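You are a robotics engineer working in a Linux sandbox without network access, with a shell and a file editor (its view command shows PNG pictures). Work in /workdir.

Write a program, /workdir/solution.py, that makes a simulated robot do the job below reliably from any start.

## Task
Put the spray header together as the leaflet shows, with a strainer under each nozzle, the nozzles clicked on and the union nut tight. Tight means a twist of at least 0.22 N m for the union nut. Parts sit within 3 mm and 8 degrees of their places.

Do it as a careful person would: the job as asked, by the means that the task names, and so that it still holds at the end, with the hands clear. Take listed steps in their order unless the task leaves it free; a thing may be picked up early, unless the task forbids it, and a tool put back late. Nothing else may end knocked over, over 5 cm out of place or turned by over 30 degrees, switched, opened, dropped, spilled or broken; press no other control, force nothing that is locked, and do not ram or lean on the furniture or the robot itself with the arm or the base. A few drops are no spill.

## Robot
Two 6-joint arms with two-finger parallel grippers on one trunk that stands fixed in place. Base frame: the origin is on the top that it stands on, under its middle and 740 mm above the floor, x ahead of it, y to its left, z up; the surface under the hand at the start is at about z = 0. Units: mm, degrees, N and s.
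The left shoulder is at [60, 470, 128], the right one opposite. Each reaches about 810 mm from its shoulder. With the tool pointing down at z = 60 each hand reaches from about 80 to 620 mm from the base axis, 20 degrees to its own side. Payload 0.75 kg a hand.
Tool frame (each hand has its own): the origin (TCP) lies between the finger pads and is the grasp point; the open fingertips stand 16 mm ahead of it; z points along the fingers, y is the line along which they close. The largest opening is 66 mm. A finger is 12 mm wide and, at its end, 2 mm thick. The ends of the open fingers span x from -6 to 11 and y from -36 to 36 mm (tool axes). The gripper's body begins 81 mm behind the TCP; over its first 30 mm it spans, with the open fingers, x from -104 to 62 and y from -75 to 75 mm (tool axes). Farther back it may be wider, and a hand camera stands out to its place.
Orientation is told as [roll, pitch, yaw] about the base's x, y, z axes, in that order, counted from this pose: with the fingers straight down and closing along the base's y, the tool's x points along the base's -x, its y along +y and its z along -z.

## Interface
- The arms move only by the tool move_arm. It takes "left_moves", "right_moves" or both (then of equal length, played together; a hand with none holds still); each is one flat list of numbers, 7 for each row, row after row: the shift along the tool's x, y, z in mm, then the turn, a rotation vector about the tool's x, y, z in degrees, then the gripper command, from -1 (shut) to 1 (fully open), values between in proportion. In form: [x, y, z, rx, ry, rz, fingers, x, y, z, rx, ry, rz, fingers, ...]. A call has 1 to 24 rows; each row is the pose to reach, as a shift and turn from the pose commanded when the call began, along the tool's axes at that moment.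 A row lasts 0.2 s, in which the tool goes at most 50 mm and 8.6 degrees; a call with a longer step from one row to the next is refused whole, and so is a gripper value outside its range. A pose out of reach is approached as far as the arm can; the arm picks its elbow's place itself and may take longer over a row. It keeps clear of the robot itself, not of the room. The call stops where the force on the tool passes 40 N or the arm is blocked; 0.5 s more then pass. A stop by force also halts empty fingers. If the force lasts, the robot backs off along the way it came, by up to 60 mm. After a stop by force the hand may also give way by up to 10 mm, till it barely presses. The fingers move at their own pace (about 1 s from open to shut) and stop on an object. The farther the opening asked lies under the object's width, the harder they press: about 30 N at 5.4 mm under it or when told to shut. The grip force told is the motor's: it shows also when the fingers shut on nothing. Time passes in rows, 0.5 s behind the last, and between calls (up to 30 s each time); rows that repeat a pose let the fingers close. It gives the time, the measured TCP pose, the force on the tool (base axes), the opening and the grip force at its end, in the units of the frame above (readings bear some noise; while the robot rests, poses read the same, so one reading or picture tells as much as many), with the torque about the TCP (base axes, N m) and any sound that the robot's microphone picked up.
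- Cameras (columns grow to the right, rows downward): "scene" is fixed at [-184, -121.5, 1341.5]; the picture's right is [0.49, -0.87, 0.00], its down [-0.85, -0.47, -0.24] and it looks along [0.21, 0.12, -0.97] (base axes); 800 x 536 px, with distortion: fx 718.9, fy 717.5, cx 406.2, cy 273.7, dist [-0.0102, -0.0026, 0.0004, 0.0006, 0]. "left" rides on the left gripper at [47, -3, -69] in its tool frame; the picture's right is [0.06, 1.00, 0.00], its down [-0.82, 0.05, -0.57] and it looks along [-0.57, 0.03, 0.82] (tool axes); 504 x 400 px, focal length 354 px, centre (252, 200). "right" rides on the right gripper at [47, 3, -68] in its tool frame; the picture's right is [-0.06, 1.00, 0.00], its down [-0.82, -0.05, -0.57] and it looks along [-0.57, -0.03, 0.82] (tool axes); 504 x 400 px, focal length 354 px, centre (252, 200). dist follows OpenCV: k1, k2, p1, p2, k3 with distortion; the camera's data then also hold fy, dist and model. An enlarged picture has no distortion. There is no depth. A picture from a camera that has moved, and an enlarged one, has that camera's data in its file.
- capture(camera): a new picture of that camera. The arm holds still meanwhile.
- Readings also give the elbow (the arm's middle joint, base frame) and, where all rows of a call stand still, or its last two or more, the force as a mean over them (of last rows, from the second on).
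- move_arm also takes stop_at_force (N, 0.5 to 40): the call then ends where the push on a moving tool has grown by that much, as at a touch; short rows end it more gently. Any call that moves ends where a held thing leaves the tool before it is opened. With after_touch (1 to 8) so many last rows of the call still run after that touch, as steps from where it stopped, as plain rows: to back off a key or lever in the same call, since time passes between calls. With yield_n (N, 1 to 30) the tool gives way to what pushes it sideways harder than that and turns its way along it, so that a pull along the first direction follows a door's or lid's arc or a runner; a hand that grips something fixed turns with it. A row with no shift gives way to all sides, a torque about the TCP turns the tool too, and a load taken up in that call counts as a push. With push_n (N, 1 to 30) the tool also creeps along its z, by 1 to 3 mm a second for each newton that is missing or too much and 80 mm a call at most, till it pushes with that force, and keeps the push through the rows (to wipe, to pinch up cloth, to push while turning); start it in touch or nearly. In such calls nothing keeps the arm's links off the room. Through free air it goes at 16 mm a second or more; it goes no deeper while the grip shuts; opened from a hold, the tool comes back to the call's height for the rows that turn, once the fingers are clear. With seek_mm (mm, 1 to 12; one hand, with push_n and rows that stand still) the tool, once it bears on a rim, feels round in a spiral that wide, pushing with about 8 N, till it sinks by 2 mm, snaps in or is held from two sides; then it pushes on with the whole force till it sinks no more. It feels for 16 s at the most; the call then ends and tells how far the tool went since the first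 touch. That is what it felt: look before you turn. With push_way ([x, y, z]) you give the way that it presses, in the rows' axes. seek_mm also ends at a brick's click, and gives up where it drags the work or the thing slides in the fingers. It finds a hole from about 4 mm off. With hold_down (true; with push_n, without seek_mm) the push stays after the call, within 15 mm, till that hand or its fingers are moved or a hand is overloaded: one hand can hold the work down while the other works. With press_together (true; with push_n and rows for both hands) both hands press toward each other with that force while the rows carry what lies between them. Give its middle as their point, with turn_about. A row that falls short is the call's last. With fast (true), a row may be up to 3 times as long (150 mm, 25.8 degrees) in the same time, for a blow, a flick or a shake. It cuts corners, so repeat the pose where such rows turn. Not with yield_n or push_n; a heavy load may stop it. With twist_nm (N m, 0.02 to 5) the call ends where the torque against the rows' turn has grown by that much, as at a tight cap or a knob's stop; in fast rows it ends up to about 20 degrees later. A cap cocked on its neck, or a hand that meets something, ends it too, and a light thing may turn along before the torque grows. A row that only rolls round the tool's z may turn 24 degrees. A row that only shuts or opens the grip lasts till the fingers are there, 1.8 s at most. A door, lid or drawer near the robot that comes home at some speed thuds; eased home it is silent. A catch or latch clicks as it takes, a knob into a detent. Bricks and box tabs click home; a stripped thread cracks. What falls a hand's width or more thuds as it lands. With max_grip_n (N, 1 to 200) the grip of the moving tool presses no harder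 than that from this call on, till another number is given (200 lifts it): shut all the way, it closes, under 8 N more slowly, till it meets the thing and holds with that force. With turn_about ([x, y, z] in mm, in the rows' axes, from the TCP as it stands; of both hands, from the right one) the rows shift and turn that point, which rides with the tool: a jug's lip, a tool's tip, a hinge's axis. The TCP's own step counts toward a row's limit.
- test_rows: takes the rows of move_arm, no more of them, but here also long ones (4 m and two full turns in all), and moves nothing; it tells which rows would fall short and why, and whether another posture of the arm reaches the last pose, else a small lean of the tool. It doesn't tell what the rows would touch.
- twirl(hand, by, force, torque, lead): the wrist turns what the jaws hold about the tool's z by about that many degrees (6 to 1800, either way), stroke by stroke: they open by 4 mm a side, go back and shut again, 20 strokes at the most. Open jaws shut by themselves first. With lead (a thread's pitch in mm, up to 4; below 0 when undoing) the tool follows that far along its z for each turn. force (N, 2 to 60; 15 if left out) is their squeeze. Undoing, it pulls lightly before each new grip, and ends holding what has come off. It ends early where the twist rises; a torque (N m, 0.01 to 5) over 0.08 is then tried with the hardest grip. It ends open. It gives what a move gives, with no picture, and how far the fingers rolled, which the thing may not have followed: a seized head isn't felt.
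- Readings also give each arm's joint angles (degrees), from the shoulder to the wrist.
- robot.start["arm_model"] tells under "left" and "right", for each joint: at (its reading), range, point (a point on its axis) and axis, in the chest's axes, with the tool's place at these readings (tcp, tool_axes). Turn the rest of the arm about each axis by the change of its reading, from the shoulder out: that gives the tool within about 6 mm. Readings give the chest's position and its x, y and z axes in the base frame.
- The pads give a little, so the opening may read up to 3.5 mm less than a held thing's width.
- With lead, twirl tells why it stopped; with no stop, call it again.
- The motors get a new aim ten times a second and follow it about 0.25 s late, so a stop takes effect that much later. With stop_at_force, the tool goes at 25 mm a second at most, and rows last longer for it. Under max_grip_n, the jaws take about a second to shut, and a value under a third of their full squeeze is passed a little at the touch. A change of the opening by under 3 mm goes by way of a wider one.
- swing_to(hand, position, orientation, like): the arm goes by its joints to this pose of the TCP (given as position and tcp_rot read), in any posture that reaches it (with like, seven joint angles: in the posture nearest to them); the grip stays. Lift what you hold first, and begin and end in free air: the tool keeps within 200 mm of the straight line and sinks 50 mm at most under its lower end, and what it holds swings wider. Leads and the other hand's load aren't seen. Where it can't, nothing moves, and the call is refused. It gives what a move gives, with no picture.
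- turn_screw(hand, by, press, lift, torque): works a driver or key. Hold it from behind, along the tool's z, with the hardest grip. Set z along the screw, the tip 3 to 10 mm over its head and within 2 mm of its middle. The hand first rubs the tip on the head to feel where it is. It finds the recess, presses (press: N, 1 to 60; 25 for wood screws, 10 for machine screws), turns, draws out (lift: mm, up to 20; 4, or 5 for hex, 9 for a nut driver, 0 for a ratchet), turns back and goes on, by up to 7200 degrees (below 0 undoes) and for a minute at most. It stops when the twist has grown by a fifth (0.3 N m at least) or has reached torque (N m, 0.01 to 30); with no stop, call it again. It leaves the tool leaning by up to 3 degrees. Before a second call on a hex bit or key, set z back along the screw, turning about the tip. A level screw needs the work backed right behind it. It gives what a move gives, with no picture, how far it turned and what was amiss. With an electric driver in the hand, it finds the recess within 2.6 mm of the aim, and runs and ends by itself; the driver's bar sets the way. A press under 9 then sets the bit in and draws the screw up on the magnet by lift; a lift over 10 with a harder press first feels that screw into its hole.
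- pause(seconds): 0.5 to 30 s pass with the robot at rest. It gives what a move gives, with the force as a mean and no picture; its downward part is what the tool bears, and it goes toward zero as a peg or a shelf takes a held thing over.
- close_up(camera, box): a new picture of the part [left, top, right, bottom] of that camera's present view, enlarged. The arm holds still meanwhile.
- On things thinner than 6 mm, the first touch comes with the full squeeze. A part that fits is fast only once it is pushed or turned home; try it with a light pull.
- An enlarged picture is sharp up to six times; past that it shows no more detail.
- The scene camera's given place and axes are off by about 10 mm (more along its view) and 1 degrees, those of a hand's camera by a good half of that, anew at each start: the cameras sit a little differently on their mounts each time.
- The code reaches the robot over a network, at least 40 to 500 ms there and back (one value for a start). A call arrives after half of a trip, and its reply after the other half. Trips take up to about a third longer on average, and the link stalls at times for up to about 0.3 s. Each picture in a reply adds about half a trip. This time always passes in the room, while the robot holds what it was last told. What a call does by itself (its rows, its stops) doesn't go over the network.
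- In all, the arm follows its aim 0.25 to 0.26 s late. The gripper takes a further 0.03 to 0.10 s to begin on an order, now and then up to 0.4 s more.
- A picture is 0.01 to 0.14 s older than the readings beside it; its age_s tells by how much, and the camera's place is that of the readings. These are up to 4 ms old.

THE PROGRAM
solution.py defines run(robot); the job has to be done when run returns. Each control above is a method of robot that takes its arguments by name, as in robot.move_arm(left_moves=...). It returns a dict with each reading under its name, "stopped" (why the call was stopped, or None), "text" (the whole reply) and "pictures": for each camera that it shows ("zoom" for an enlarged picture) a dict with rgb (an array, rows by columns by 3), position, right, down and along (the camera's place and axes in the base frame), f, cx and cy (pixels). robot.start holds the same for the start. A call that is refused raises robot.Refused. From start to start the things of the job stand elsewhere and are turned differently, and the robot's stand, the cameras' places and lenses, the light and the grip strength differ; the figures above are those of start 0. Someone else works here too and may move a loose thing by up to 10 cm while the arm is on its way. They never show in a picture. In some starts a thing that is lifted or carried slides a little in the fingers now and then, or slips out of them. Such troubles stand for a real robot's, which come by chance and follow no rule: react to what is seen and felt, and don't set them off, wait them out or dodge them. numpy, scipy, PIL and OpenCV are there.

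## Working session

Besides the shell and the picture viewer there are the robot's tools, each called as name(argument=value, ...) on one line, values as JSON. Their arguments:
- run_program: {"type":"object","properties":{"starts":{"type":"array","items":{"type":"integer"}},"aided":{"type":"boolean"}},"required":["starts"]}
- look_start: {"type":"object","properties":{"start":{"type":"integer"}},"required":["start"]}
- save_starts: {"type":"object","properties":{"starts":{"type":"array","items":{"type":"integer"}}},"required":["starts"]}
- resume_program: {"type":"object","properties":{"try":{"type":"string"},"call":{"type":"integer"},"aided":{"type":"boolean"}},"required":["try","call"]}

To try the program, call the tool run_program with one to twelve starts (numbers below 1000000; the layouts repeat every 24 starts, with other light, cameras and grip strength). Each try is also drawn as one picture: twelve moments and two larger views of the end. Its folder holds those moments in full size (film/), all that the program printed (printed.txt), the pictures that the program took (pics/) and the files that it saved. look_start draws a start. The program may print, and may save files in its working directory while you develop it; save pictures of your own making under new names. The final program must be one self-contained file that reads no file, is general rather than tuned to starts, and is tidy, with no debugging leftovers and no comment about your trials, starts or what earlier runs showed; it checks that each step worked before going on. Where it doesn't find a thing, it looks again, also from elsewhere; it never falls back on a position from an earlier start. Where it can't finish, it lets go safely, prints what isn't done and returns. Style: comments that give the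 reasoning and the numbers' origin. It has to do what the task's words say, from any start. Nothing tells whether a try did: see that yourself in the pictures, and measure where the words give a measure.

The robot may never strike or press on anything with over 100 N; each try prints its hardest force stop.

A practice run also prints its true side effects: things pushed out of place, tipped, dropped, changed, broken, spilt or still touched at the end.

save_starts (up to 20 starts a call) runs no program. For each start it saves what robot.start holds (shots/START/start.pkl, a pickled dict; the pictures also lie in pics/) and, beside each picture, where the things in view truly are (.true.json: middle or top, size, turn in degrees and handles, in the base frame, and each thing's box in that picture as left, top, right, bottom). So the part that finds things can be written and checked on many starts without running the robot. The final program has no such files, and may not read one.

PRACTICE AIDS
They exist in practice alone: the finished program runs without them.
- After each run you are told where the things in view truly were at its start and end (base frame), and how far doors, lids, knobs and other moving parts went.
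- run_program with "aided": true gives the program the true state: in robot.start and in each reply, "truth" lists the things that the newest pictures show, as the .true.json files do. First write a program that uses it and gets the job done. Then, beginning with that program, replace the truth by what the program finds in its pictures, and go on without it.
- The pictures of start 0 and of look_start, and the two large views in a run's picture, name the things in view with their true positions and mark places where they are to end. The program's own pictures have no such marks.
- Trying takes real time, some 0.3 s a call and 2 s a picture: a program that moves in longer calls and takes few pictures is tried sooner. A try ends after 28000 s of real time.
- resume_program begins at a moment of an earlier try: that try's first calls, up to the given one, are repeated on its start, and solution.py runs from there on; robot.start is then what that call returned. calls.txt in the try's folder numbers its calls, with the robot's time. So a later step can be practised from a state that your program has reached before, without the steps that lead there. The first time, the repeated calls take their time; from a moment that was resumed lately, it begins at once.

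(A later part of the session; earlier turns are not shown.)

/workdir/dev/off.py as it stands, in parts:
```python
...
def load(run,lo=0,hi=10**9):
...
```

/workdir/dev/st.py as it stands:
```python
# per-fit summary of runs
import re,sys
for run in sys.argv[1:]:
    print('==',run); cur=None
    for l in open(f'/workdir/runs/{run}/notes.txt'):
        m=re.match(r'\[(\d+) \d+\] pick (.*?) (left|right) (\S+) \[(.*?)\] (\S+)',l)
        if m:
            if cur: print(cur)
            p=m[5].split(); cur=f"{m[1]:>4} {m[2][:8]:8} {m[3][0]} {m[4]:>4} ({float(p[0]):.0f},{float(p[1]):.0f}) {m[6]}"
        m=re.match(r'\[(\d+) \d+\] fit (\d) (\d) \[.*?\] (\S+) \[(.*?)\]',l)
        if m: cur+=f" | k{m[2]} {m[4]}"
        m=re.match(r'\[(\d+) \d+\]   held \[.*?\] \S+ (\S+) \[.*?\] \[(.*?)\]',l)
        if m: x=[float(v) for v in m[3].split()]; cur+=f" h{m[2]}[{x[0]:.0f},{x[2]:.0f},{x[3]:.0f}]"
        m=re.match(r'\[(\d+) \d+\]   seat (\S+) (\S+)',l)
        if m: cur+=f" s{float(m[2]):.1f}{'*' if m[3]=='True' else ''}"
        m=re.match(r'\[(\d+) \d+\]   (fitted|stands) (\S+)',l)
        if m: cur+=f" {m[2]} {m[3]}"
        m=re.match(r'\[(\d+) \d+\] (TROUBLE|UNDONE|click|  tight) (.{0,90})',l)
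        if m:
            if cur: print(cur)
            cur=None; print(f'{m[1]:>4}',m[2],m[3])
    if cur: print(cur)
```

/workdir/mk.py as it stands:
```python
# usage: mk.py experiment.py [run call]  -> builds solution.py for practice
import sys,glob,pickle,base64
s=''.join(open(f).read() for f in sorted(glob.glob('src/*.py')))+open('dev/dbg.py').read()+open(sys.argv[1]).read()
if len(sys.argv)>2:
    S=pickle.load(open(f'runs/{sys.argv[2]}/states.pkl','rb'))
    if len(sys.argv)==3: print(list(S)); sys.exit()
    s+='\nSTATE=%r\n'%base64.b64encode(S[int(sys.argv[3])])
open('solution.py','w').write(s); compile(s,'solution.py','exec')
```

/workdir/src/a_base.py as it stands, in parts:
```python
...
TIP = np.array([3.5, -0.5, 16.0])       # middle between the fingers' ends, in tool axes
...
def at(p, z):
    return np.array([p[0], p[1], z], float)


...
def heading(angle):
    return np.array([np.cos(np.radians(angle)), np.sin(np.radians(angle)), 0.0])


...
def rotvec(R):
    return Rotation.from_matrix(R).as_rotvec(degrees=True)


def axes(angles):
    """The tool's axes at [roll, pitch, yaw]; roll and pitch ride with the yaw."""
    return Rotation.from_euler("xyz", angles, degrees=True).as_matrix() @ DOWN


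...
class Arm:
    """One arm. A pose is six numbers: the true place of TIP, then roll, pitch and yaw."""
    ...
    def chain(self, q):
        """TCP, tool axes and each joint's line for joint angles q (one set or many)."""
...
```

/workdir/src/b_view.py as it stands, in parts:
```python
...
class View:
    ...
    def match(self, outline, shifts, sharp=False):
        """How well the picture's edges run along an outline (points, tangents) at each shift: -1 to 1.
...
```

```bash
cd /workdir && export OMP_NUM_THREADS=1 OPENBLAS_NUM_THREADS=1; cat dev/t1.py; python3 - <<'E'
import pickle,numpy as np
np.set_printoptions(precision=1,suppress=True,linewidth=220)
for run,lo,hi in(('032_start2',296,326),('032_start5',262,285)):
    L=pickle.load(open(f'runs/{run}/log.pkl','rb'))
    for nm,k,o in L[1:]:
        if lo<=o['n']<=hi and nm=='move_arm' and 'left_moves' in k:
            r=np.array(k['left_moves']).reshape(-1,7)
            print(o['n'],len(r),r[-1],np.array(o['left_position']),np.array(o['left_joint angles']),np.array(o['left_wrist_force']),o['stopped'],o['text'][:150] if 'short' in o['text'] or 'clear' in o['text'] else '')
    print(L[0][2]['arm_model']['left']['range'])
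    print(L[hi-1][2]['text'])
E
```

```text
exec(open('/workdir/dev/off.py').read())
run,lo,hi,h=sys.argv[1],int(sys.argv[2]),int(sys.argv[3]),sys.argv[4]
arms,V,L=load(run,10**6); a=arms[h]; last=None
for nm,k,o in L[1:]:
    if lo<=o['n']<=hi and 'time' in o:
        a.take(o); p=a.pose()
        if last is not None and h+'_moves' in k:
            r=np.array(k[h+'_moves'][-7:]); P,R,_=a.chain(q0); qq=a.solve(P+R@r[:3],R@turn(r[3:6]),q0,False)
            print(o['n'],len(k[h+'_moves'])//7,'asked',R@r[:3],'went',(p-last)[:3],'dq asked',qq-q0,'went',a.q-q0,o[h+'_wrist_force'],p[:3].round(1))
        last,q0=p,a.q
296 3 [-0.9  0.3  4.8 -0.1 -0.2 -0.2 -1. ] [152.5 205.7  63.8] [ 68.3  -3.9   0.  128.    4.   58.2  -1. ] [-0.1 -1.6  3.8] None 
297 3 [-0.   1.   3.7 -0.3 -0.  -0.1 -1. ] [153.  205.4  59.9] [ 68.3  -3.4   0.  128.3   3.8  57.4  -0.3] [ 0.2 -0.7  3.9] None 
298 3 [ 0.1  1.7  3.6 -0.  -0.   0.3 -1. ] [153.2 205.6  56.7] [ 68.4  -3.1   0.  128.7   3.8  56.5  -0.7] [-0.1 -1.   3.6] None 
299 3 [ 0.2  0.5  3.2 -0.   0.1 -0.  -1. ] [153.3 205.7  52.9] [ 68.3  -2.7   0.  129.1   3.8  55.6  -0.9] [ 0.6 -1.1  3.6] None 
300 3 [ 0.1  0.5  3.6 -0.1  0.1 -0.6 -1. ] [153.4 205.7  52.7] [ 68.3  -2.6   0.  129.1   3.8  55.6  -0.9] [-1.6  1.1 14.1] None 
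301 1 [ 0.   0.   0.   0.   0.   0.  -0.2] [146.5 203.   53.1] [ 69.4  -2.6   0.  129.1   4.6  55.5  -0.5] [-8.1  2.4 13.5] None 
302 4 [ -0.6   2.8 -54.4  -0.2  -1.    0.5  -0.2] [157.2 210.   95.5] [ 67.6  -7.2   0.  124.7   2.9  65.4  -0.5] [ 0.2 -1.9 -4.9] None 
304 15 [153.6  17.3  29.7   1.2  -0.1  -8.2  -0.2] [114.6 354.8  74.6] [ 58.9 -38.6   0.  153.4   4.   66.7  -1.4] [0.  0.3 3.6] None 
306 3 [ 3.8 -1.2 20.  -0.5  0.8  0.1 -0.2] [114.5 355.1  74.3] [ 58.9 -38.6   0.  153.4   4.   66.7  -1.4] [ 0.3 -2.2  2.6] None time: 565.6
left_position: [114.5, 355.1, 74.3]
left_tcp_rot: [-3.7, 1.4, -58.6]
left_wrist_force: [0.3, -2.2, 2.6]
left_moment: [-0.01, 0.0, 0.02]
le
307 3 [ 3.6 -1.5 17.3 -0.4  0.8  0.2 -0.2] [114.4 355.2  74.2] [ 58.9 -38.6   0.  153.4   4.   66.7  -1.4] [ 0.1 -1.6  1.4] None time: 566.6
left_position: [114.4, 355.2, 74.2]
left_tcp_rot: [-3.7, 1.4, -58.6]
left_wrist_force: [0.1, -1.6, 1.4]
left_moment: [-0.01, -0.02, 0.03]

308 3 [ 3.8 -1.5 17.5 -0.4  0.9  0.2 -0.2] [114.3 355.3  74.1] [ 58.9 -38.6   0.  153.5   4.   66.7  -1.4] [ 0.9 -2.1  1.3] None time: 567.6
left_position: [114.3, 355.3, 74.1]
left_tcp_rot: [-3.7, 1.5, -58.6]
left_wrist_force: [0.9, -2.1, 1.3]
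left_moment: [-0.02, 0.02, 0.05]
l
309 3 [ 3.7 -1.4 17.5 -0.4  0.8  0.2 -0.2] [114.1 355.1  74.3] [ 58.9 -38.6   0.  153.5   4.   66.7  -1.4] [ 0.8 -1.9  0.6] None time: 568.6
left_position: [114.1, 355.1, 74.3]
left_tcp_rot: [-3.7, 1.5, -58.6]
left_wrist_force: [0.8, -1.9, 0.6]
left_moment: [-0.05, 0.01, 0.01]
l
310 3 [ 3.7 -1.1 17.5 -0.4  0.8  0.2 -0.2] [114.1 355.2  74.2] [ 58.9 -38.6   0.  153.5   4.   66.7  -1.4] [ 0.4 -2.2  1.9] None time: 569.6
left_position: [114.1, 355.2, 74.2]
left_tcp_rot: [-3.7, 1.5, -58.6]
left_wrist_force: [0.4, -2.2, 1.9]
left_moment: [0.01, -0.03, 0.02]
l
311 3 [ 3.6 -1.2 17.5 -0.4  0.8  0.2 -0.2] [114.  355.3  74.1] [ 58.9 -38.6   0.  153.5   4.   66.7  -1.4] [ 0.3 -1.6  1. ] None time: 570.6
left_position: [114.0, 355.3, 74.1]
left_tcp_rot: [-3.7, 1.5, -58.6]
left_wrist_force: [0.3, -1.6, 1.0]
left_moment: [0.02, 0.0, 0.02]
lef
312 3 [ 3.5 -1.2 17.5 -0.4  0.8  0.2 -0.2] [114.  355.4  74. ] [ 58.9 -38.6   0.  153.5   4.   66.7  -1.4] [ 0.6 -1.   1.5] None time: 571.7
left_position: [114.0, 355.4, 74.0]
left_tcp_rot: [-3.7, 1.6, -58.6]
left_wrist_force: [0.6, -1.0, 1.5]
left_moment: [-0.05, -0.01, -0.01]
313 3 [ 3.4 -1.2 17.4 -0.4  0.7  0.2 -0.2] [113.9 355.5  74. ] [ 58.9 -38.6   0.  153.6   4.   66.7  -1.4] [ 0.6 -2.   0.9] None time: 572.6
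left_position: [113.9, 355.5, 74.0]
left_tcp_rot: [-3.7, 1.6, -58.6]
left_wrist_force: [0.6, -2.0, 0.9]
left_moment: [-0.05, -0.01, 0.0]
l
314 3 [ 3.3 -1.2 17.4 -0.4  0.7  0.2 -0.2] [113.9 355.6  73.9] [ 58.9 -38.6   0.  153.6   4.   66.7  -1.4] [-0.1 -1.3  1. ] None time: 573.6
left_position: [113.9, 355.6, 73.9]
left_tcp_rot: [-3.7, 1.6, -58.6]
left_wrist_force: [-0.1, -1.3, 1.0]
left_moment: [0.01, -0.01, -0.01]
315 3 [ 3.2 -1.3 17.4 -0.4  0.7  0.2 -0.2] [113.9 355.6  73.8] [ 58.9 -38.6   0.  153.6   4.   66.7  -1.4] [ 0.6 -0.4  0.6] None time: 574.6
left_position: [113.9, 355.6, 73.8]
left_tcp_rot: [-3.7, 1.6, -58.6]
left_wrist_force: [0.6, -0.4, 0.6]
left_moment: [0.02, 0.0, 0.02]
lef
316 3 [ 3.2 -1.3 17.3 -0.4  0.7  0.2 -0.2] [113.9 355.7  73.7] [ 58.9 -38.6   0.  153.6   4.   66.7  -1.4] [-0.4 -0.3  0. ] None time: 575.6
left_position: [113.9, 355.7, 73.7]
left_tcp_rot: [-3.7, 1.6, -58.6]
left_wrist_force: [-0.4, -0.3, 0.0]
left_moment: [0.0, -0.02, 0.02]
l
317 3 [ 3.1 -1.3 17.3 -0.4  0.7  0.2 -0.2] [113.9 355.7  73.6] [ 58.9 -38.6   0.  153.6   4.   66.7  -1.4] [ 0.4 -1.1  0.2] None time: 576.6
left_position: [113.9, 355.7, 73.6]
left_tcp_rot: [-3.7, 1.6, -58.6]
left_wrist_force: [0.4, -1.1, 0.2]
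left_moment: [-0.01, 0.04, 0.04]
l
318 3 [ 3.1 -1.3 17.3 -0.4  0.7  0.2 -0.2] [113.9 355.8  73.6] [ 58.9 -38.6   0.  153.6   4.   66.7  -1.4] [ 0.  -0.5  0.2] None time: 577.6
left_position: [113.9, 355.8, 73.6]
left_tcp_rot: [-3.7, 1.6, -58.6]
left_wrist_force: [0.0, -0.5, 0.2]
left_moment: [-0.02, -0.01, 0.03]

319 3 [ 3.  -1.4 17.3 -0.4  0.7  0.2 -0.2] [113.8 355.8  73.6] [ 58.9 -38.6   0.  153.6   4.   66.7  -1.4] [ 0.5 -1.2  1.1] None time: 578.6
left_position: [113.8, 355.8, 73.6]
left_tcp_rot: [-3.7, 1.6, -58.6]
left_wrist_force: [0.5, -1.2, 1.1]
left_moment: [-0.01, 0.0, 0.0]
lef
320 4 [ 3.1  1.3 42.5 -0.7  0.7 -0.2 -0.2] [113.8 355.9  73.5] [ 58.9 -38.6   0.  153.6   4.   66.7  -1.4] [-0.1 -0.4  2.1] None time: 579.6
left_position: [113.8, 355.9, 73.5]
left_tcp_rot: [-3.7, 1.6, -58.6]
left_wrist_force: [-0.1, -0.4, 2.1]
left_moment: [-0.01, -0.01, -0.01
321 4 [ 3.   1.2 42.4 -0.7  0.7 -0.2 -0.2] [113.8 355.9  73.5] [ 58.9 -38.6   0.  153.6   4.   66.7  -1.4] [ 0.  -0.9  0.3] None time: 580.6
left_position: [113.8, 355.9, 73.5]
left_tcp_rot: [-3.7, 1.7, -58.6]
left_wrist_force: [0.0, -0.9, 0.3]
left_moment: [0.0, -0.03, -0.01]
l
322 4 [ 2.9  1.2 42.4 -0.7  0.6 -0.2 -0.2] [113.8 355.9  73.5] [ 58.9 -38.6   0.  153.7   4.   66.7  -1.4] [ 0.1 -0.9 -0.5] None time: 581.6
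left_position: [113.8, 355.9, 73.5]
left_tcp_rot: [-3.7, 1.7, -58.6]
left_wrist_force: [0.1, -0.9, -0.5]
left_moment: [0.01, -0.01, 0.02]

323 1 [ 0.  0.  0.  0.  0.  0. -1.] [114.  356.1  73.4] [ 58.8 -38.6   0.  153.7   4.   66.7  -1.4] [ 0.7 -1.7  1.6] None 
324 1 [ 0.   0.   0.   0.   0.   0.  -0.1] [113.9 355.6  73.2] [ 58.9 -38.6   0.  153.7   4.   66.5  -1.3] [ 2.7 -2.1  1. ] None 
325 17 [ -47.3  155.9 -172.9    1.9   -2.6  -59.7   -0.1] [280.2 397.3 230.7] [ 14.7 -22.5   0.  112.1   4.1  92.9  15.7] [-4.2  0.6 -3.5] None 
326 16 [ 111.  -346.3  -14.    -4.8    9.5    0.9    1. ] [181.   52.7 270.2] [ 69.   21.4   0.   53.1  11.3 111.3  72.8] [-4.5 12.6 -7.4] None 
[[-175.0, 175.0], [-104.0, 70.0], [0.0, 0.0], [2.0, 178.0], [-175.0, 175.0], [-105.0, 126.0], [-175.0, 175.0]]
time: 588.6
left_position: [280.2, 397.3, 230.7]
left_tcp_rot: [-3.3, 3.5, 0.8]
left_wrist_force: [-4.2, 0.6, -3.5]
left_moment: [0.12, 0.17, -0.03]
left_gripper_width: 30.0
left_finger_force: 0.1
left_joint angles: [14.7, -22.5, 0.0, 112.1, 4.1, 92.9, 15.7]
left_elbow: [2.5, 485.3, 426.9]
right_position: [298.2, -393.9, 233.8]
right_tcp_rot: [-1.2, -1.7, 1.5]
right_wrist_force: [-0.2, 0.4, -0.1]
right_moment: [0.02, 0.02, -0.01]
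right_gripper_width: 65.8
right_finger_force: 0.0
right_joint angles: [19.0, -21.4, 0.0, 110.6, -1.7, 89.6, 17.4]
right_elbow: [10.3, -486.7, 429.1]
left joints allow a turn about the tool's z of: [190.0, -160.0]
chest position: [-0.0, 0.1, 127.8]
chest axes: [[1.0, 0.0, 0.0], [0.0, 1.0, 0.0], [0.0, 0.0, 1.0]]
265 18 [ 25.6 166.6 174.9  -9.1   1.6  46.8  -0.2] [148.5 363.   79.5] [ 48.  -28.3   0.  147.1   1.7  71.2  -0.8] [0.4 0.  3.5] None 
267 3 [ 7.4  1.3 20.7 -0.5  0.5  0.1 -0.2] [141.4 371.1  59.8] [ 48.7 -27.6   0.  151.    1.2  67.   -0.3] [ 1.6 -1.2  2.3] None 
268 3 [-1.4  1.  10.9 -0.   0.   0.2 -0.2] [141.6 371.1  55.6] [ 48.7 -27.    0.  151.6   1.2  65.7  -0.3] [0.4 0.6 3.6] None time: 455.9
left_position: [141.6, 371.1, 55.6]
left_tcp_rot: [-1.1, 10.2, -48.5]
left_wrist_force: [0.4, 0.6, 3.6]
left_moment: [0.14, 0.15, -0.01]
l
269 3 [-0.7  0.9  8.5 -0.1  0.3 -0.2 -0.2] [141.8 371.2  54.6] [ 48.7 -26.9   0.  151.8   1.2  65.4  -0.4] [ 0.  -0.9  2.9] None time: 456.9
left_position: [141.8, 371.2, 54.6]
left_tcp_rot: [-1.1, 10.2, -48.5]
left_wrist_force: [0.0, -0.9, 2.9]
left_moment: [0.15, 0.19, 0.05]
l
270 3 [-0.6  0.7  8.2 -0.1  0.3 -0.4 -0.2] [141.7 371.3  54.5] [ 48.7 -26.9   0.  151.8   1.2  65.4  -0.4] [-0.7 -0.5  4.1] None time: 458.0
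left_position: [141.7, 371.3, 54.5]
left_tcp_rot: [-1.1, 10.3, -48.5]
left_wrist_force: [-0.7, -0.5, 4.1]
left_moment: [0.14, 0.15, 0.01]

271 3 [-0.7  0.7  8.6 -0.1  0.2 -0.3 -0.2] [141.4 371.5  54. ] [ 48.7 -26.8   0.  151.8   1.2  65.4  -0.4] [-0.7  0.6  2.7] None time: 459.1
left_position: [141.4, 371.5, 54.0]
left_tcp_rot: [-1.0, 10.4, -48.5]
left_wrist_force: [-0.7, 0.6, 2.7]
left_moment: [0.12, 0.16, 0.03]
l
272 3 [-1.   0.7  8.3  0.1  0.1  0.2 -0.2] [141.4 371.6  53.9] [ 48.7 -26.8   0.  151.8   1.2  65.4  -0.4] [0.  0.3 2.8] None time: 460.1
left_position: [141.4, 371.6, 53.9]
left_tcp_rot: [-1.0, 10.4, -48.5]
left_wrist_force: [0.0, 0.3, 2.8]
left_moment: [0.13, 0.17, 0.03]
le
273 3 [-1.1  0.6  8.3  0.1  0.1 -0.2 -0.2] [141.9 371.2  52.1] [ 48.7 -26.4   0.  152.    1.2  64.7  -0.4] [ 0.7 -0.5  3.2] None time: 461.4
left_position: [141.9, 371.2, 52.1]
left_tcp_rot: [-1.0, 10.2, -48.5]
left_wrist_force: [0.7, -0.5, 3.2]
left_moment: [0.14, 0.18, 0.03]
l
274 3 [-0.4  0.5  7.2  0.1  0.3 -0.2 -0.2] [141.8 371.1  51.1] [ 48.6 -26.2   0.  152.1   1.2  64.4  -0.4] [-1.2 -0.2  4. ] None time: 462.5
left_position: [141.8, 371.1, 51.1]
left_tcp_rot: [-1.0, 10.3, -48.5]
left_wrist_force: [-1.2, -0.2, 4.0]
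left_moment: [0.12, 0.18, 0.02]

275 3 [ 0.   0.8  7.1  0.   0.3 -0.2 -0.2] [141.7 371.2  50.9] [ 48.6 -26.2   0.  152.1   1.2  64.4  -0.4] [-1.6 -0.7  2.9] None time: 463.6
left_position: [141.7, 371.2, 50.9]
left_tcp_rot: [-1.0, 10.3, -48.5]
left_wrist_force: [-1.6, -0.7, 2.9]
left_moment: [0.11, 0.15, 0.04]

276 3 [-0.4  0.8  7.2  0.   0.2 -0.2 -0.2] [141.6 371.3  50.8] [ 48.6 -26.2   0.  152.2   1.2  64.4  -0.4] [-0.2 -0.7  3.8] None time: 464.6
left_position: [141.6, 371.3, 50.8]
left_tcp_rot: [-1.0, 10.3, -48.5]
left_wrist_force: [-0.2, -0.7, 3.8]
left_moment: [0.11, 0.19, 0.02]

277 3 [-0.5  0.8  7.1  0.   0.2 -0.2 -0.2] [141.5 371.4  50.7] [ 48.6 -26.2   0.  152.2   1.2  64.4  -0.4] [-0.6 -0.3  2.6] None time: 465.7
left_position: [141.5, 371.4, 50.7]
left_tcp_rot: [-1.0, 10.3, -48.5]
left_wrist_force: [-0.6, -0.3, 2.6]
left_moment: [0.11, 0.1, 0.03]
l
278 3 [-0.6  0.8  7.1  0.   0.2 -0.2 -0.2] [141.5 371.5  50.6] [ 48.6 -26.2   0.  152.2   1.2  64.4  -0.4] [-0.8 -0.5  2.7] None time: 466.8
left_position: [141.5, 371.5, 50.6]
left_tcp_rot: [-1.0, 10.3, -48.5]
left_wrist_force: [-0.8, -0.5, 2.7]
left_moment: [0.08, 0.07, 0.05]

279 3 [-0.7  0.7  7.   0.   0.2 -0.2 -0.2] [141.4 371.6  50.6] [ 48.6 -26.2   0.  152.2   1.2  64.4  -0.5] [-1.   0.7  2.4] None time: 467.8
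left_position: [141.4, 371.6, 50.6]
left_tcp_rot: [-1.0, 10.3, -48.5]
left_wrist_force: [-1.0, 0.7, 2.4]
left_moment: [0.11, 0.17, 0.04]
l
280 3 [-0.9  0.7  7.   0.   0.2 -0.2 -0.2] [142.6 371.5  45. ] [ 48.4 -24.9   0.  152.7   1.2  62.7  -0.4] [-0.6 -1.2  3.5] None 
281 1 [ 0.  0.  0.  0.  0.  0. -1.] [142.5 371.6  44.8] [ 48.4 -24.9   0.  152.7   1.2  62.7  -0.4] [0.8 0.1 2.1] None 
282 1 [ 0.   0.   0.   0.   0.   0.  -0.1] [142.3 371.8  44.7] [ 48.4 -24.9   0.  152.7   1.2  62.7  -0.4] [0.6 0.  2.3] None 
283 16 [ -52.3  129.  -208.3    4.5  -12.5  -47.9   -0.1] [141.1 373.4  44.9] [ 48.3 -24.9   0.  152.8   1.2  63.3  -0.4] [ 2.  -0.7 -3. ] None time: 472.5
left_position: [141.1, 373.4, 44.9]
left_tcp_rot: [-1.0, 11.1, -48.1]
left_wrist_force: [2.0, -0.7, -3.0]
left_moment: [-0.16, -0.12, 0.04
284 16 [ -52.7  128.  -207.9    4.9  -13.4  -47.2   -0.1] [141.1 373.4  45. ] [ 48.3 -24.9   0.  152.7   1.2  63.3  -0.4] [ 1.7 -0.9 -2.9] None time: 473.4
left_position: [141.1, 373.4, 45.0]
left_tcp_rot: [-1.0, 11.1, -48.1]
left_wrist_force: [1.7, -0.9, -2.9]
left_moment: [-0.18, -0.1, 0.02]
285 16 [ -52.7  128.  -207.7    4.9  -13.3  -47.2   -0.1] [141.1 373.4  45. ] [ 48.3 -24.9   0.  152.7   1.2  63.3  -0.4] [ 1.1 -1.  -3. ] None time: 474.3
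left_position: [141.1, 373.4, 45.0]
left_tcp_rot: [-1.0, 11.1, -48.1]
left_wrist_force: [1.1, -1.0, -3.0]
left_moment: [-0.12, -0.12, 0.02
[[-175.0, 175.0], [-104.0, 70.0], [0.0, 0.0], [2.0, 178.0], [-175.0, 175.0], [-105.0, 126.0], [-175.0, 175.0]]
time: 473.4
left_position: [141.1, 373.4, 45.0]
left_tcp_rot: [-1.0, 11.1, -48.1]
left_wrist_force: [1.7, -0.9, -2.9]
left_moment: [-0.18, -0.1, 0.02]
left_gripper_width: 30.0
left_finger_force: 0.0
left_joint angles: [48.3, -24.9, 0.0, 152.7, 1.2, 63.3, -0.4]
left_elbow: [14.4, 522.8, 426.4]
left hand out of reach, approached as far as the arm can: row 1 (row 1: the arm would meet the robot's body; short by 32.0 mm and 1.0 degrees)
right_position: [293.4, -403.7, 231.3]
right_tcp_rot: [0.1, 0.0, -1.2]
right_wrist_force: [-0.4, -0.4, -0.5]
right_moment: [-0.04, -0.01, 0.01]
right_gripper_width: 57.6
right_finger_force: 0.1
right_joint angles: [15.8, -22.0, 0.0, 111.5, 0.1, 90.5, 16.9]
right_elbow: [2.3, -486.2, 426.3]
left joints allow a turn about the tool's z of: [20.0, 0.0]
chest position: [0.1, 0.1, 128.0]
chest axes: [[1.0, 0.0, 0.0], [0.0, 1.0, 0.0], [0.0, 0.0, 1.0]]
```

```bash
cd /workdir && export OMP_NUM_THREADS=1 OPENBLAS_NUM_THREADS=1; sed -i 's/^    if m: x=\[float(v) for v in m\[3\]/    if m: x=[float(v) for v in m[3]/; s/cur=None; print(f/cur=" "; print(f/' dev/st.py;  python3 dev/st.py 032_start6 032_start12 | cut -c1-200 | tail -n +20; python3 - <<'E'
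import pickle,numpy as np,glob,re,collections
for run in sorted(glob.glob('runs/032*')):
    L=pickle.load(open(f'{run}/log.pkl','rb')); c=collections.Counter()
    for nm,k,o in L[1:]:
        for l in o.get('text','').split('\n'):
            if not re.match(r'(time|left_|right_|chest|left joints|right joints)',l): c[re.sub(r'[\d.]+','#',l)[:170]]+=1
    print(run)
    for a,b in c.most_common(): print('   ',b,a)
E
```

```text
 622 blue noz l    0 (341,2) 0.85 | k4 0.92 h0.83[0,-4,2] s6.7 s-0.7* fitted 0.84
 654 blue noz r    0 (303,-229) 0.89 | k3 0.31
 664 TROUBLE the place for the blue nozzle is not where it was []
  h0.82[-0,-0,1] stands 1.1
 711 blue noz r    0 (200,-79) 0.89 | k3 0.7 h0.82[0,-1,1] s6.7 s-3.7* fitted 0.92
 743 blue noz r  -12 (206,-291) 0.84 | k2 0.66 h0.78[-2,1,1] s12.2 s4.2 fitted 0.59
 789 click 2 2.64 True
 
 792 red nozz l    0 (132,-82) 0.85 | k7 0.9 h0.83[1,-4,1] s12.3 s-0.1* fitted 0.81
 818 red nozz l  -22 (318,-113) 0.88 | k6 0.86 h0.77[1,-6,2] s12.2 s2.9
 844 TROUBLE the left hand was stopped: stopped in row 1 (left hand): the force on the tool passed its 
 
 957 red nozz l  -22 (259,-146) 0.9 | k6 0.0
 964 TROUBLE the place for the red nozzle is not where it was [('red nozzle', [283.0, 224.0, 46.0], 17,
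  h0.81[3,-7,1] stands 1.41
1109 red nozz l    0 (341,119) 0.91 | k6 0.0
1116 TROUBLE the place for the red nozzle is not where it was [('red nozzle', [283.0, 224.0, 46.0], 17,
  h0.79[-0,-2,2] stands 1.58
1243 red nozz l    0 (342,119) 0.92 | k6 0.0
1250 TROUBLE the place for the red nozzle is not where it was [('red nozzle', [283.0, 224.0, 46.0], 17,
  h0.83[-0,-1,1] stands 1.39
1375 red nozz l    0 (342,120) 0.91 | k6 0.0
1382 TROUBLE the place for the red nozzle is not where it was [('red nozzle', [283.0, 224.0, 46.0], 17,
  h0.79[-0,-1,1] stands 1.3
1506 red nozz l    0 (342,119) 0.91 | k6 0.0
1514 TROUBLE the place for the red nozzle is not where it was [('red nozzle', [283.0, 224.0, 46.0], 17,
  h0.82[0,-1,1] stands 1.45
1640 red nozz l    0 (343,120) 0.89 | k6 0.0
1647 TROUBLE the place for the red nozzle is not where it was [('red nozzle', [283.0, 224.0, 46.0], 17,
  h0.74[-1,-1,2] stands 1.57
1772 red nozz l    0 (342,120) 0.91 | k6 0.0
1779 TROUBLE the place for the red nozzle is not where it was [('red nozzle', [283.0, 224.0, 46.0], 17,
  h0.8[-0,-2,1] stands 1.45
1793 UNDONE ['3 x red nozzle not fitted']
 
== 032_start12
  89 flow res l    0 (294,78) 0.94 | k8 0.92 h0.78[-0,1,1] s1.1 fitted 0.93
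 112 washer   l    0 (326,167) 0.94 | k8 0.93 h0.62[-0,1,-0] s-0.5 fitted 0.85
 133 hose tai l    0 (365,59) 0.89 | k8 0.86 h0.8[1,-0,1] s0.1 fitted 0.85
 154 union nu l  -12 (323,-35) 0.76 | k8 0.87 h0.71[-0,1,0] s-0.5 fitted 0.67
 262 strainer l    0 (178,404) 0.91 | k0 0.92 h0.76[0,-1,-0] s0.2 fitted 0.89
 292 strainer l    0 (221,392) 0.87 | k1 0.91 h0.74[1,-0,0] s0.8 fitted 0.88
 315 strainer l    0 (263,381) 0.88 | k2 0.92 h0.77[0,-0,-0] s0.7 fitted 0.89
 338 strainer l    0 (306,369) 0.89 | k3 0.88 h0.67[0,-0,-1] s0.4 fitted 0.87
 360 strainer l    0 (166,361) 0.91 | k4 0.93 h0.72[0,-0,0] s-0.2 fitted 0.91
 382 strainer l    0 (209,349) 0.9 | k5 0.92 h0.79[0,-0,-1] s-0.2 fitted 0.88
 406 strainer l    0 (252,339) 0.89 | k6 0.92 h0.77[0,-0,-1] s0.2 fitted 0.9
 430 strainer l    0 (293,328) 0.88 | k7 0.85 h0.75[-0,0,-0] s0.4 fitted 0.89
 452 blue noz r  -22 (385,-123) 0.84 | k2 0.77 h0.75[-0,-1,1] s6.7 s0.8* fitted 0.84
 482 blue noz r  -22 (207,-193) 0.87 | k3 0.8 h0.85[0,-2,1] s5.6 s0.4* fitted 0.83
 513 blue noz r    0 (342,-230) 0.89 | k4 0.88 h0.84[-0,-1,1] s7.7 s1.0* fitted 0.86
 542 blue noz r    0 (142,-291) 0.87 | k5 0.91 h0.82[-1,-1,1] s8.8 s1.3* fitted 0.84
 576 red nozz l   12 (68,-90) 0.95 | k0 0.93 h0.87[0,-2,1] s8.6 s0.3* fitted 0.94
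 607 red nozz l  -22 (214,-123) 0.88 | k1 0.86 h0.86[1,-1,1] s12.3 s9.6 fitted 0.55
 648 click 1 4.12 False
 
 649 TROUBLE a nozzle does not click on [('red nozzle', [233.0, 184.0, 46.0], 26, [24.0, 68.0], 98.0)]
 
 711 click 1 4.04 False
 
 712 TROUBLE a nozzle does not click on [('red nozzle', [232.0, 184.0, 46.0], 27, [24.0, 67.0], 98.0)]
 
 776 click 1 3.75 False
 
 777 TROUBLE a nozzle does not click on [('red nozzle', [232.0, 184.0, 46.0], 27, [24.0, 67.0], 98.0)]
 
 828 TROUBLE a nozzle is not where it was [('red nozzle', [232.0, 184.0, 46.0], 27, [24.0, 67.0], 98.0)
 
 878 TROUBLE a nozzle is not where it was [('red nozzle', [232.0, 184.0, 46.0], 27, [24.0, 67.0], 98.0)
 
 928 TROUBLE a nozzle is not where it was [('red nozzle', [232.0, 184.0, 46.0], 27, [24.0, 67.0], 98.0)
 
 978 TROUBLE a nozzle is not where it was [('red nozzle', [232.0, 184.0, 46.0], 27, [24.0, 67.0], 98.0)
 
1029 TROUBLE a nozzle is not where it was [('red nozzle', [232.0, 184.0, 46.0], 27, [24.0, 67.0], 98.0)
 
1079 TROUBLE a nozzle is not where it was [('red nozzle', [232.0, 184.0, 46.0], 27, [24.0, 67.0], 98.0)
 
1130 TROUBLE a nozzle is not where it was [('red nozzle', [232.0, 184.0, 46.0], 27, [24.0, 67.0], 98.0)
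 
1131 UNDONE ['2 x red nozzle not fitted', 'red nozzle not clicked on']
 
runs/032_start0
    99 taken
    58 # times; it has an f, cx and cy of its own
    8 heard: snap
    2 the left tool went since the first touch: [-#, #, -#]
    2 stopped in row # (left hand): it sank and bears again, or is held from two sides; the commanded pose is now the measured one
    1 stopped in row # (left hand): the torque grew by the amount asked; the commanded pose is now the measured one
runs/032_start1
    110 taken
    76 # times; it has an f, cx and cy of its own
    8 heard: snap
    1 stopped in row # (left hand): the torque grew by the amount asked; the commanded pose is now the measured one
    1 the left tool went since the first touch: [#, -#, -#]
runs/032_start10
    107 taken
    63 # times; it has an f, cx and cy of its own
    8 heard: snap
    3 stopped in row # (left hand): it sank and bears again, or is held from two sides; the commanded pose is now the measured one
    1 stopped in row # (right hand): the torque grew by the amount asked; the commanded pose is now the measured one
    1 the left tool went since the first touch: [#, -#, -#]
    1 the left tool went since the first touch: [#, #, -#]
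    1 the left tool went since the first touch: [-#, #, -#]
runs/032_start11
    67 taken
    25 # times; it has an f, cx and cy of its own
runs/032_start12
    216 taken
    204 # times; it has an f, cx and cy of its own
    7 left hand out of reach, approached as far as the arm can: row # (row #: the arm would meet the robot's body; short by # mm and # degrees)
    5 heard: snap
    1 stopped in row # (left hand): the torque grew by the amount asked; the commanded pose is now the measured one
runs/032_start2
    252 # times; it has an f, cx and cy of its own
    120 taken
    26 left hand out of reach, approached as far as the arm can: row # (row #: the arm would meet the robot's body; short by # mm and # degrees)
    1 stopped in row # (left hand): the torque grew by the amount asked; the commanded pose is now the measured one
runs/032_start3
    103 taken
    74 # times; it has an f, cx and cy of its own
    8 heard: snap
    2 the left tool went since the first touch: [-#, #, -#]
    2 stopped in row # (left hand): it sank and bears again, or is held from two sides; the commanded pose is now the measured one
    1 stopped in row # (left hand): the torque grew by the amount asked; the commanded pose is now the measured one
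runs/032_start4
    108 taken
    60 # times; it has an f, cx and cy of its own
    8 heard: snap
    1 stopped in row # (right hand): the torque grew by the amount asked; the commanded pose is now the measured one
    1 the right tool went since the first touch: [-#, -#, -#]
    1 stopped in row # (right hand): it sank and bears again, or is held from two sides; the commanded pose is now the measured one
runs/032_start5
    48 taken
    34 # times; it has an f, cx and cy of its own
    22 left hand out of reach, approached as far as the arm can: row # (row #: the arm would meet the robot's body; short by # mm and # degrees)
    1 stopped in row # (left hand): the torque grew by the amount asked; the commanded pose is now the measured one
runs/032_start6
    500 stops so far: #, the hardest at # N
    421 taken
    251 # times; it has an f, cx and cy of its own
    5 heard: snap
    2 stopped in row # (left hand): it sank and bears again, or is held from two sides; the commanded pose is now the measured one
    1 the left tool went since the first touch: [#, -#, -#]
    1 stopped in row # (left hand): the torque grew by the amount asked; the commanded pose is now the measured one
    1 the left tool went since the first touch: [-#, #, -#]
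    1 stopped in row # (left hand): the force on the tool passed its limit at # N (the readings are from after the stop); the commanded pose is now the measured one
runs/032_start7
    73 taken
    52 # times; it has an f, cx and cy of its own
runs/032_start9
    138 taken
    90 # times; it has an f, cx and cy of its own
    8 heard: snap
    1 stopped in row # (left hand): the torque grew by the amount asked; the commanded pose is now the measured one
    1 the left tool went since the first touch: [-#, #, -#]
    1 stopped in row # (left hand): it sank and bears again, or is held from two sides; the commanded pose is now the measured one
    1 right hand out of reach, approached as far as the arm can: row # (row #: the arm can't take that pose from this posture; short by # mm and # degrees)
```

View /workdir/runs/032_start5/film.png

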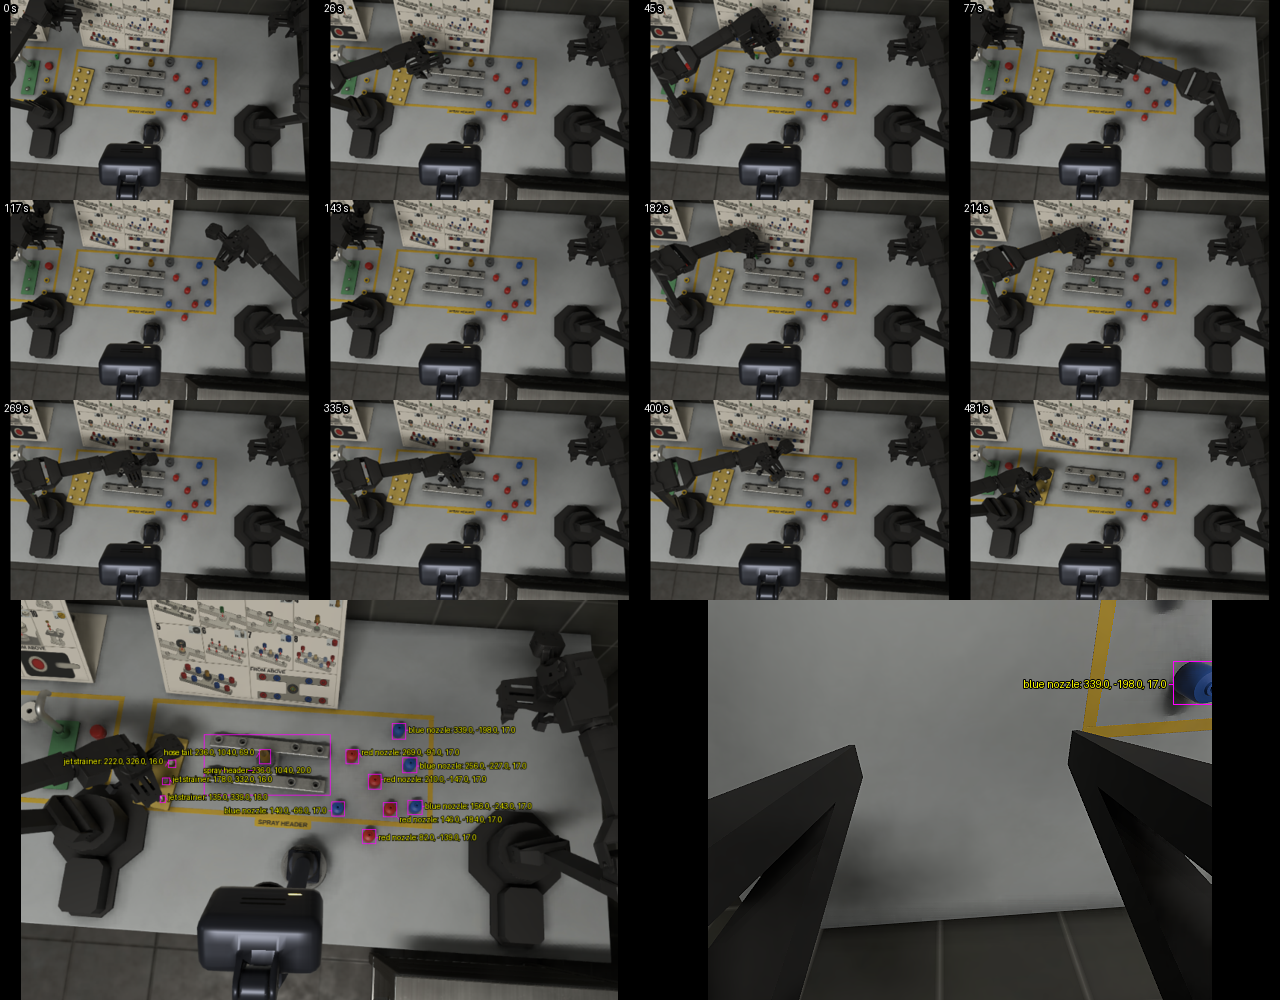

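```bash
cd /workdir && cat > dev/x_body.py <<'E'
def run(robot):
    import re
    a=Arm(robot,'left'); out=[]
    P,R,_=a.chain(a.q)
    n=0
    for op in (27,66):
      for b in (-20,-60,-100):
        for rel in range(-150,151,30):
          for pitch in (-22,0,22):
            for z in (19,55,90,125,200):
                if op==66 and (b!=-60 or pitch): continue
                rs=np.r_[280,np.arange(200,20,-8)][:24]
                rows=[]
                Rg=axes([0,pitch,b+rel])
                for r in rs:
                    p=at(a.shoulder+r*heading(b),z)-Rg@TIP
                    rows+=list((p-P)@R)+list(rotvec(R.T@Rg))+[op/33-1]
                try: o=robot.test_rows(left_moves=[float(x) for x in rows]); t=o['text']
                except robot.Refused as e: t='REF '+str(e)
                out.append((op,b,rel,pitch,z,t))
                n+=1
                if n<3: print(o)
    pickle.dump(out,open('body.pkl','wb'))
E
python3 mk.py dev/x_body.py
```

```text
(no output)
```

run_program(starts=[0], aided=true)

```text
start 0: the program ran to its end; ended at 37 s after 550 calls; force stops 0; side effects: none; picture: runs/033_start0/film.png
truly, at the start (base frame, mm): spray header middle [203.0, 62.0, 20.0], turned -108.0 degrees; jet strainer middle [61.0, 302.0, 16.0], turned 111.0 degrees; jet strainer middle [103.0, 318.0, 16.0], turned 111.0 degrees; jet strainer middle [144.0, 333.0, 16.0], turned 111.0 degrees; jet strainer middle [185.0, 349.0, 16.0], turned 111.0 degrees; jet strainer middle [77.0, 261.0, 16.0], turned 111.0 degrees; jet strainer middle [118.0, 277.0, 16.0], turned 111.0 degrees; jet strainer middle [159.0, 292.0, 16.0], turned 111.0 degrees; jet strainer middle [200.0, 308.0, 16.0], turned 111.0 degrees; flow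 restrictor middle [337.0, 173.0, 14.0], turned 127.0 degrees; sealing washer middle [336.0, 129.0, 4.0], turned 87.0 degrees; hose tail middle [352.0, 63.0, 22.0], turned 94.0 degrees; red nozzle middle [148.0, -133.0, 17.0], turned 99.0 degrees; blue nozzle middle [88.0, -191.0, 17.0], turned 85.0 degrees; blue nozzle middle [33.0, -217.0, 17.0], turned 105.0 degrees; red nozzle middle [223.0, -139.0, 17.0], turned 76.0 degrees
truly, at the end (base frame, mm): spray header middle [203.0, 62.0, 20.0], turned -108.0 degrees; jet strainer middle [61.0, 302.0, 16.0], turned 111.0 degrees; jet strainer middle [103.0, 318.0, 16.0], turned 111.0 degrees; jet strainer middle [144.0, 333.0, 16.0], turned 111.0 degrees; jet strainer middle [185.0, 349.0, 16.0], turned 111.0 degrees; jet strainer middle [77.0, 261.0, 16.0], turned 111.0 degrees; jet strainer middle [118.0, 277.0, 16.0], turned 111.0 degrees; jet strainer middle [159.0, 292.0, 16.0], turned 111.0 degrees; jet strainer middle [200.0, 308.0, 16.0], turned 111.0 degrees; flow restrictor middle [337.0, 173.0, 14.0], turned 127.0 degrees; sealing washer middle [336.0, 129.0, 4.0], turned 87.0 degrees; hose tail middle [352.0, 63.0, 22.0], turned 94.0 degrees; red nozzle middle [148.0, -133.0, 17.0], turned 99.0 degrees; blue nozzle middle [88.0, -191.0, 17.0], turned 85.0 degrees; blue nozzle middle [33.0, -217.0, 17.0], turned 105.0 degrees; red nozzle middle [223.0, -139.0, 17.0], turned 76.0 degrees
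grees; no clear posture reaches the last pose from here)", 'left hand would fall short': "row 12, 13, 14, 15, 16, 17, 18, 19, 20, 21, 22, 23, 24 (row 12: the arm would meet the robot's body; short by 6.0 mm and 0.0 degrees; no clear posture reaches the last pose from here)", 'truth': [{'name': 'spray header', 'centre': [203.0, 62.0, 20.0], 'size': [280.0, 114.0, 40.0], 'yaw': -108.0, 'tilt': 0, 'foot_top_z': [0.0, 40.0]}, {'name': 'jet strainer', 'centre': [61.0, 302.0, 16.0], 'size': [12.0, 12.0, 24.0], 'yaw': 111.0, 'tilt': 0, 'foot_top_z': [4.0, 28.0]}, {'name': 'jet strainer', 'centre': [103.0, 318.0, 16.0], 'size': [12.0, 12.0, 24.0], 'yaw': 111.0, 'tilt': 0, 'foot_top_z': [4.0, 28.0]}, {'name': 'jet strainer', 'centre': [144.0, 333.0, 16.0], 'size': [12.0, 12.0, 24.0], 'yaw': 111.0, 'tilt': 0, 'foot_top_z': [4.0, 28.0]}, {'name': 'jet strainer', 'centre': [185.0, 349.0, 16.0], 'size': [12.0, 12.0, 24.0], 'yaw': 111.0, 'tilt': 0, 'foot_top_z': [4.0, 28.0]}, {'name': 'jet strainer', 'centre': [77.0, 261.0, 16.0], 'size': [12.0, 12.0, 24.0], 'yaw': 111.0, 'tilt': 0, 'foot_top_z': [4.0, 28.0]}, {'name': 'jet strainer', 'centre': [118.0, 277.0, 16.0], 'size': [12.0, 12.0, 24.0], 'yaw': 111.0, 'tilt': 0, 'foot_top_z': [4.0, 28.0]}, {'name': 'jet strainer', 'centre': [159.0, 292.0, 16.0], 'size': [12.0, 12.0, 24.0], 'yaw': 111.0, 'tilt': 0, 'foot_top_z': [4.0, 28.0]}, {'name': 'jet strainer', 'centre': [200.0, 308.0, 16.0], 'size': [12.0, 12.0, 24.0], 'yaw': 111.0, 'tilt': 0, 'foot_top_z': [4.0, 28.0]}, {'name': 'flow restrictor', 'centre': [337.0, 173.0, 14.0], 'size': [16.0, 16.0, 28.0], 'yaw': 127.0, 'tilt': 0, 'foot_top_z': [0.0, 28.0]}, {'name': 'sealing washer', 'centre': [336.0, 129.0, 4.0], 'size': [30.0, 30.0, 8.0], 'yaw': 87.0, 'tilt': 0, 'foot_top_z': [0.0, 8.0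]}, {'name': 'hose tail', 'centre': [352.0, 63.0, 22.0], 'size': [30.0, 30.0, 43.0], 'yaw': 94.0, 'tilt': 0, 'foot_top_z': [0.0, 43.0]}, {'name': 'red nozzle', 'centre': [148.0, -133.0, 17.0], 'size': [28.0, 28.0, 33.0], 'yaw': 99.0, 'tilt': 0, 'foot_top_z': [0.0, 33.0]}, {'name': 'blue nozzle', 'centre': [88.0, -191.0, 17.0], 'size': [28.0, 28.0, 33.0], 'yaw': 85.0, 'tilt': 0, 'foot_top_z': [0.0, 33.0]}, {'name': 'blue nozzle', 'centre': [33.0, -217.0, 17.0], 'size': [28.0, 28.0, 33.0], 'yaw': 105.0, 'tilt': 0, 'foot_top_z': [0.0, 33.0]}, {'name': 'red nozzle', 'centre': [223.0, -139.0, 17.0], 'size': [28.0, 28.0, 33.0], 'yaw': 76.0, 'tilt': 0, 'foot_top_z': [0.0, 33.0]}], 'pictures': {}}
```

```bash
cd /workdir && python3 - <<'E'
import pickle,re,numpy as np
B=pickle.load(open('runs/033_start0/body.pkl','rb'))
print(B[0]); print(B[7])
D={}
rs=np.r_[280,np.arange(200,20,-8)]
for op,b,rel,pitch,z,t in B:
    m=re.search(r"\(row (\d+): (.*?); short by ([\d.]+)",t)
    D[op,b,rel,pitch,z]=(f"{rs[int(m[1])-1]+float(m[3]):4.0f}{'b' if 'body' in m[2] else 'o'}" if m else '   - ')
for op,b,pitch in [(27,b,p) for b in(-20,-60,-100) for p in(0,-22,22)]+[(66,-60,0)]:
    print('open',op,'bearing',b,'pitch',pitch,' rel=-150..150')
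    for z in (19,55,90,125,200): print('  ',f'{z:3}',''.join(D[op,b,r,pitch,z] for r in range(-150,151,30)))
E
```

```text
(27, -20, -150, -22, 19, "left hand would fall short: row 12, 13, 14, 15, 16, 17, 18, 19, 20, 21, 22, 23, 24 (row 12: the arm would meet the robot's body; short by 10.0 mm and 0.0 degrees; no clear posture reaches the last pose from here)")
(27, -20, -150, 0, 90, "left hand would fall short: row 17, 18, 19, 20, 21, 22, 23, 24 (row 17: the arm would meet the robot's body; short by 6.0 mm and 0.0 degrees; no clear posture reaches the last pose from here)")
open 27 bearing -20 pitch 0  rel=-150..150
    19  153b 177b 172b 176b 157b 131b 148b 174b 173b 179b 163b
    55  136b 157b 159b 159b 142b 121b 131b 155b 160b 162b 146b
    90   86b 100b 102b 100b  87b  66b  83b  98b 104b 104b  88b
   125   64b  66b  66b  61b  49b  47b  62b  65b  66b  65b  51b
   200    -    -    -    -    -    -    -    -    -    -    - 
open 27 bearing -20 pitch -22  rel=-150..150
    19  130b 155b 170b 186b 182b 193b 180b 189b 172b 165b 136b
    55  126b 148b 157b 167b 155b 132b 146b 167b 163b 153b 136b
    90   80b 101b 107b 108b 112b  89b 123b 119b 106b  96b  83b
   125   47b  61b  79b  91b  99b  50b  98b 103b  94b  60b  43b
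   200    -    -    -    -   41o   -   41o   -    -    -    - 
open 27 bearing -20 pitch 22  rel=-150..150
    19  216b 191b 173b 160b 132b 113b 126b 149b 171b 187b 229b
    55  155b 172b 161b 152b 135b 117b 126b 145b 160b 172b 164b
    90  130b 120b 105b  95b  82b  66b  79b 101b 108b 111b 119b
   125  105b 105b  95b  59b  43b  46b  46b  60b  82b  94b 107b
   200    -    -    -    -    -    -    -    -    -    -    - 
open 27 bearing -60 pitch 0  rel=-150..150
    19  334o 173b 169b 168b 144b 129b 157b 173b 170b 172b 150b
    55  328o 157b 155b 148b 129b 119b 141b 156b 157b 153b 133b
    90  322o  99b 101b 100b  86b  67b  83b  98b 103b 103b  89b
   125  317o  67b  65b  61b  48b  48b  61b  64b  65b  65b  51b
   200  308o   -    -    -    -    -    -    -    -    -    - 
open 27 bearing -60 pitch -22  rel=-150..150
    19  326o 162b 168b 186b 179b 189b 181b 180b 168b 148b 127b
    55  321o 150b 159b 162b 143b 131b 154b 164b 154b 142b 121b
    90  317o  98b 115b 122b 115b  99b 123b 120b 123b 121b 107b
   125  313o  59b  77b  90b  98b  48b  98b 103b  96b  60b  44b
   200  306o   -    -    -   40o   -   50o   -    -    -    - 
open 27 bearing -60 pitch 22  rel=-150..150
    19  342o 179b 165b 144b 120b 111b 132b 159b 170b 189b 228b
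    55  335o 166b 153b 137b 117b 115b 133b 150b 161b 169b 157b
    90  328o 121b 121b 120b 106b  89b  80b 100b 117b 124b 118b
   125  322o 104b  96b  59b  44b  46b  48b  59b  81b  93b 106b
   200  311o   -    -    -    -    -    -    -    -    -    - 
open 27 bearing -100 pitch 0  rel=-150..150
    19  360o 405o 438o 175b 157b 132b 144b 173b 172b 179b 165b
    55  355o 398o 430o 159b 143b 121b 128b 155b 162b 164b 149b
    90  352o 393o 423o 110b 124b  94b  83b 100b 104b 116b 116b
   125  349o 388o 417o  62b  49b  50b  64b  65b  66b  65b  52b
   200  344o 381o 408o   -    -    -    -    -    -    -    - 
open 27 bearing -100 pitch -22  rel=-150..150
    19  352o 391o 419o 182b 182b 198b 187b 188b 172b 165b 135b
    55  349o 386o 413o 170b 159b 135b 146b 171b 165b 156b 135b
    90  347o 382o 408o 145b 132b 115b 123b 141b 148b 141b 125b
   125  344o 378o 403o  89b  99b  50b  99b 104b  98b  62b  47b
   200  341o 374o 397o   -    -    -   78o  57o   -    -    - 
open 27 bearing -100 pitch 22  rel=-150..150
    19  367o 419o 457o 160b 131b 112b 118b 149b 170b 185b 220b
    55  362o 411o 447o 152b 133b 115b 122b 143b 160b 176b 171b
    90  357o 404o 438o 140b 124b 105b 109b 132b 146b 146b 134b
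   125  354o 398o 431o  63b  47b  48b  49b  59b  79b  93b 106b
   200  348o 389o 420o   -    -    -    -    -    -    -    - 
open 66 bearing -60 pitch 0  rel=-150..150
    19  334o 173b 169b 168b 144b 129b 157b 173b 170b 172b 150b
    55  328o 157b 155b 148b 129b 119b 141b 156b 157b 153b 133b
    90  322o  99b 101b 100b  86b  67b  83b  98b 103b 103b  89b
   125  317o  67b  65b  61b  48b  48b  61b  64b  65b  65b  51b
   200  308o   -    -    -    -    -    -    -    -    -    - 
```

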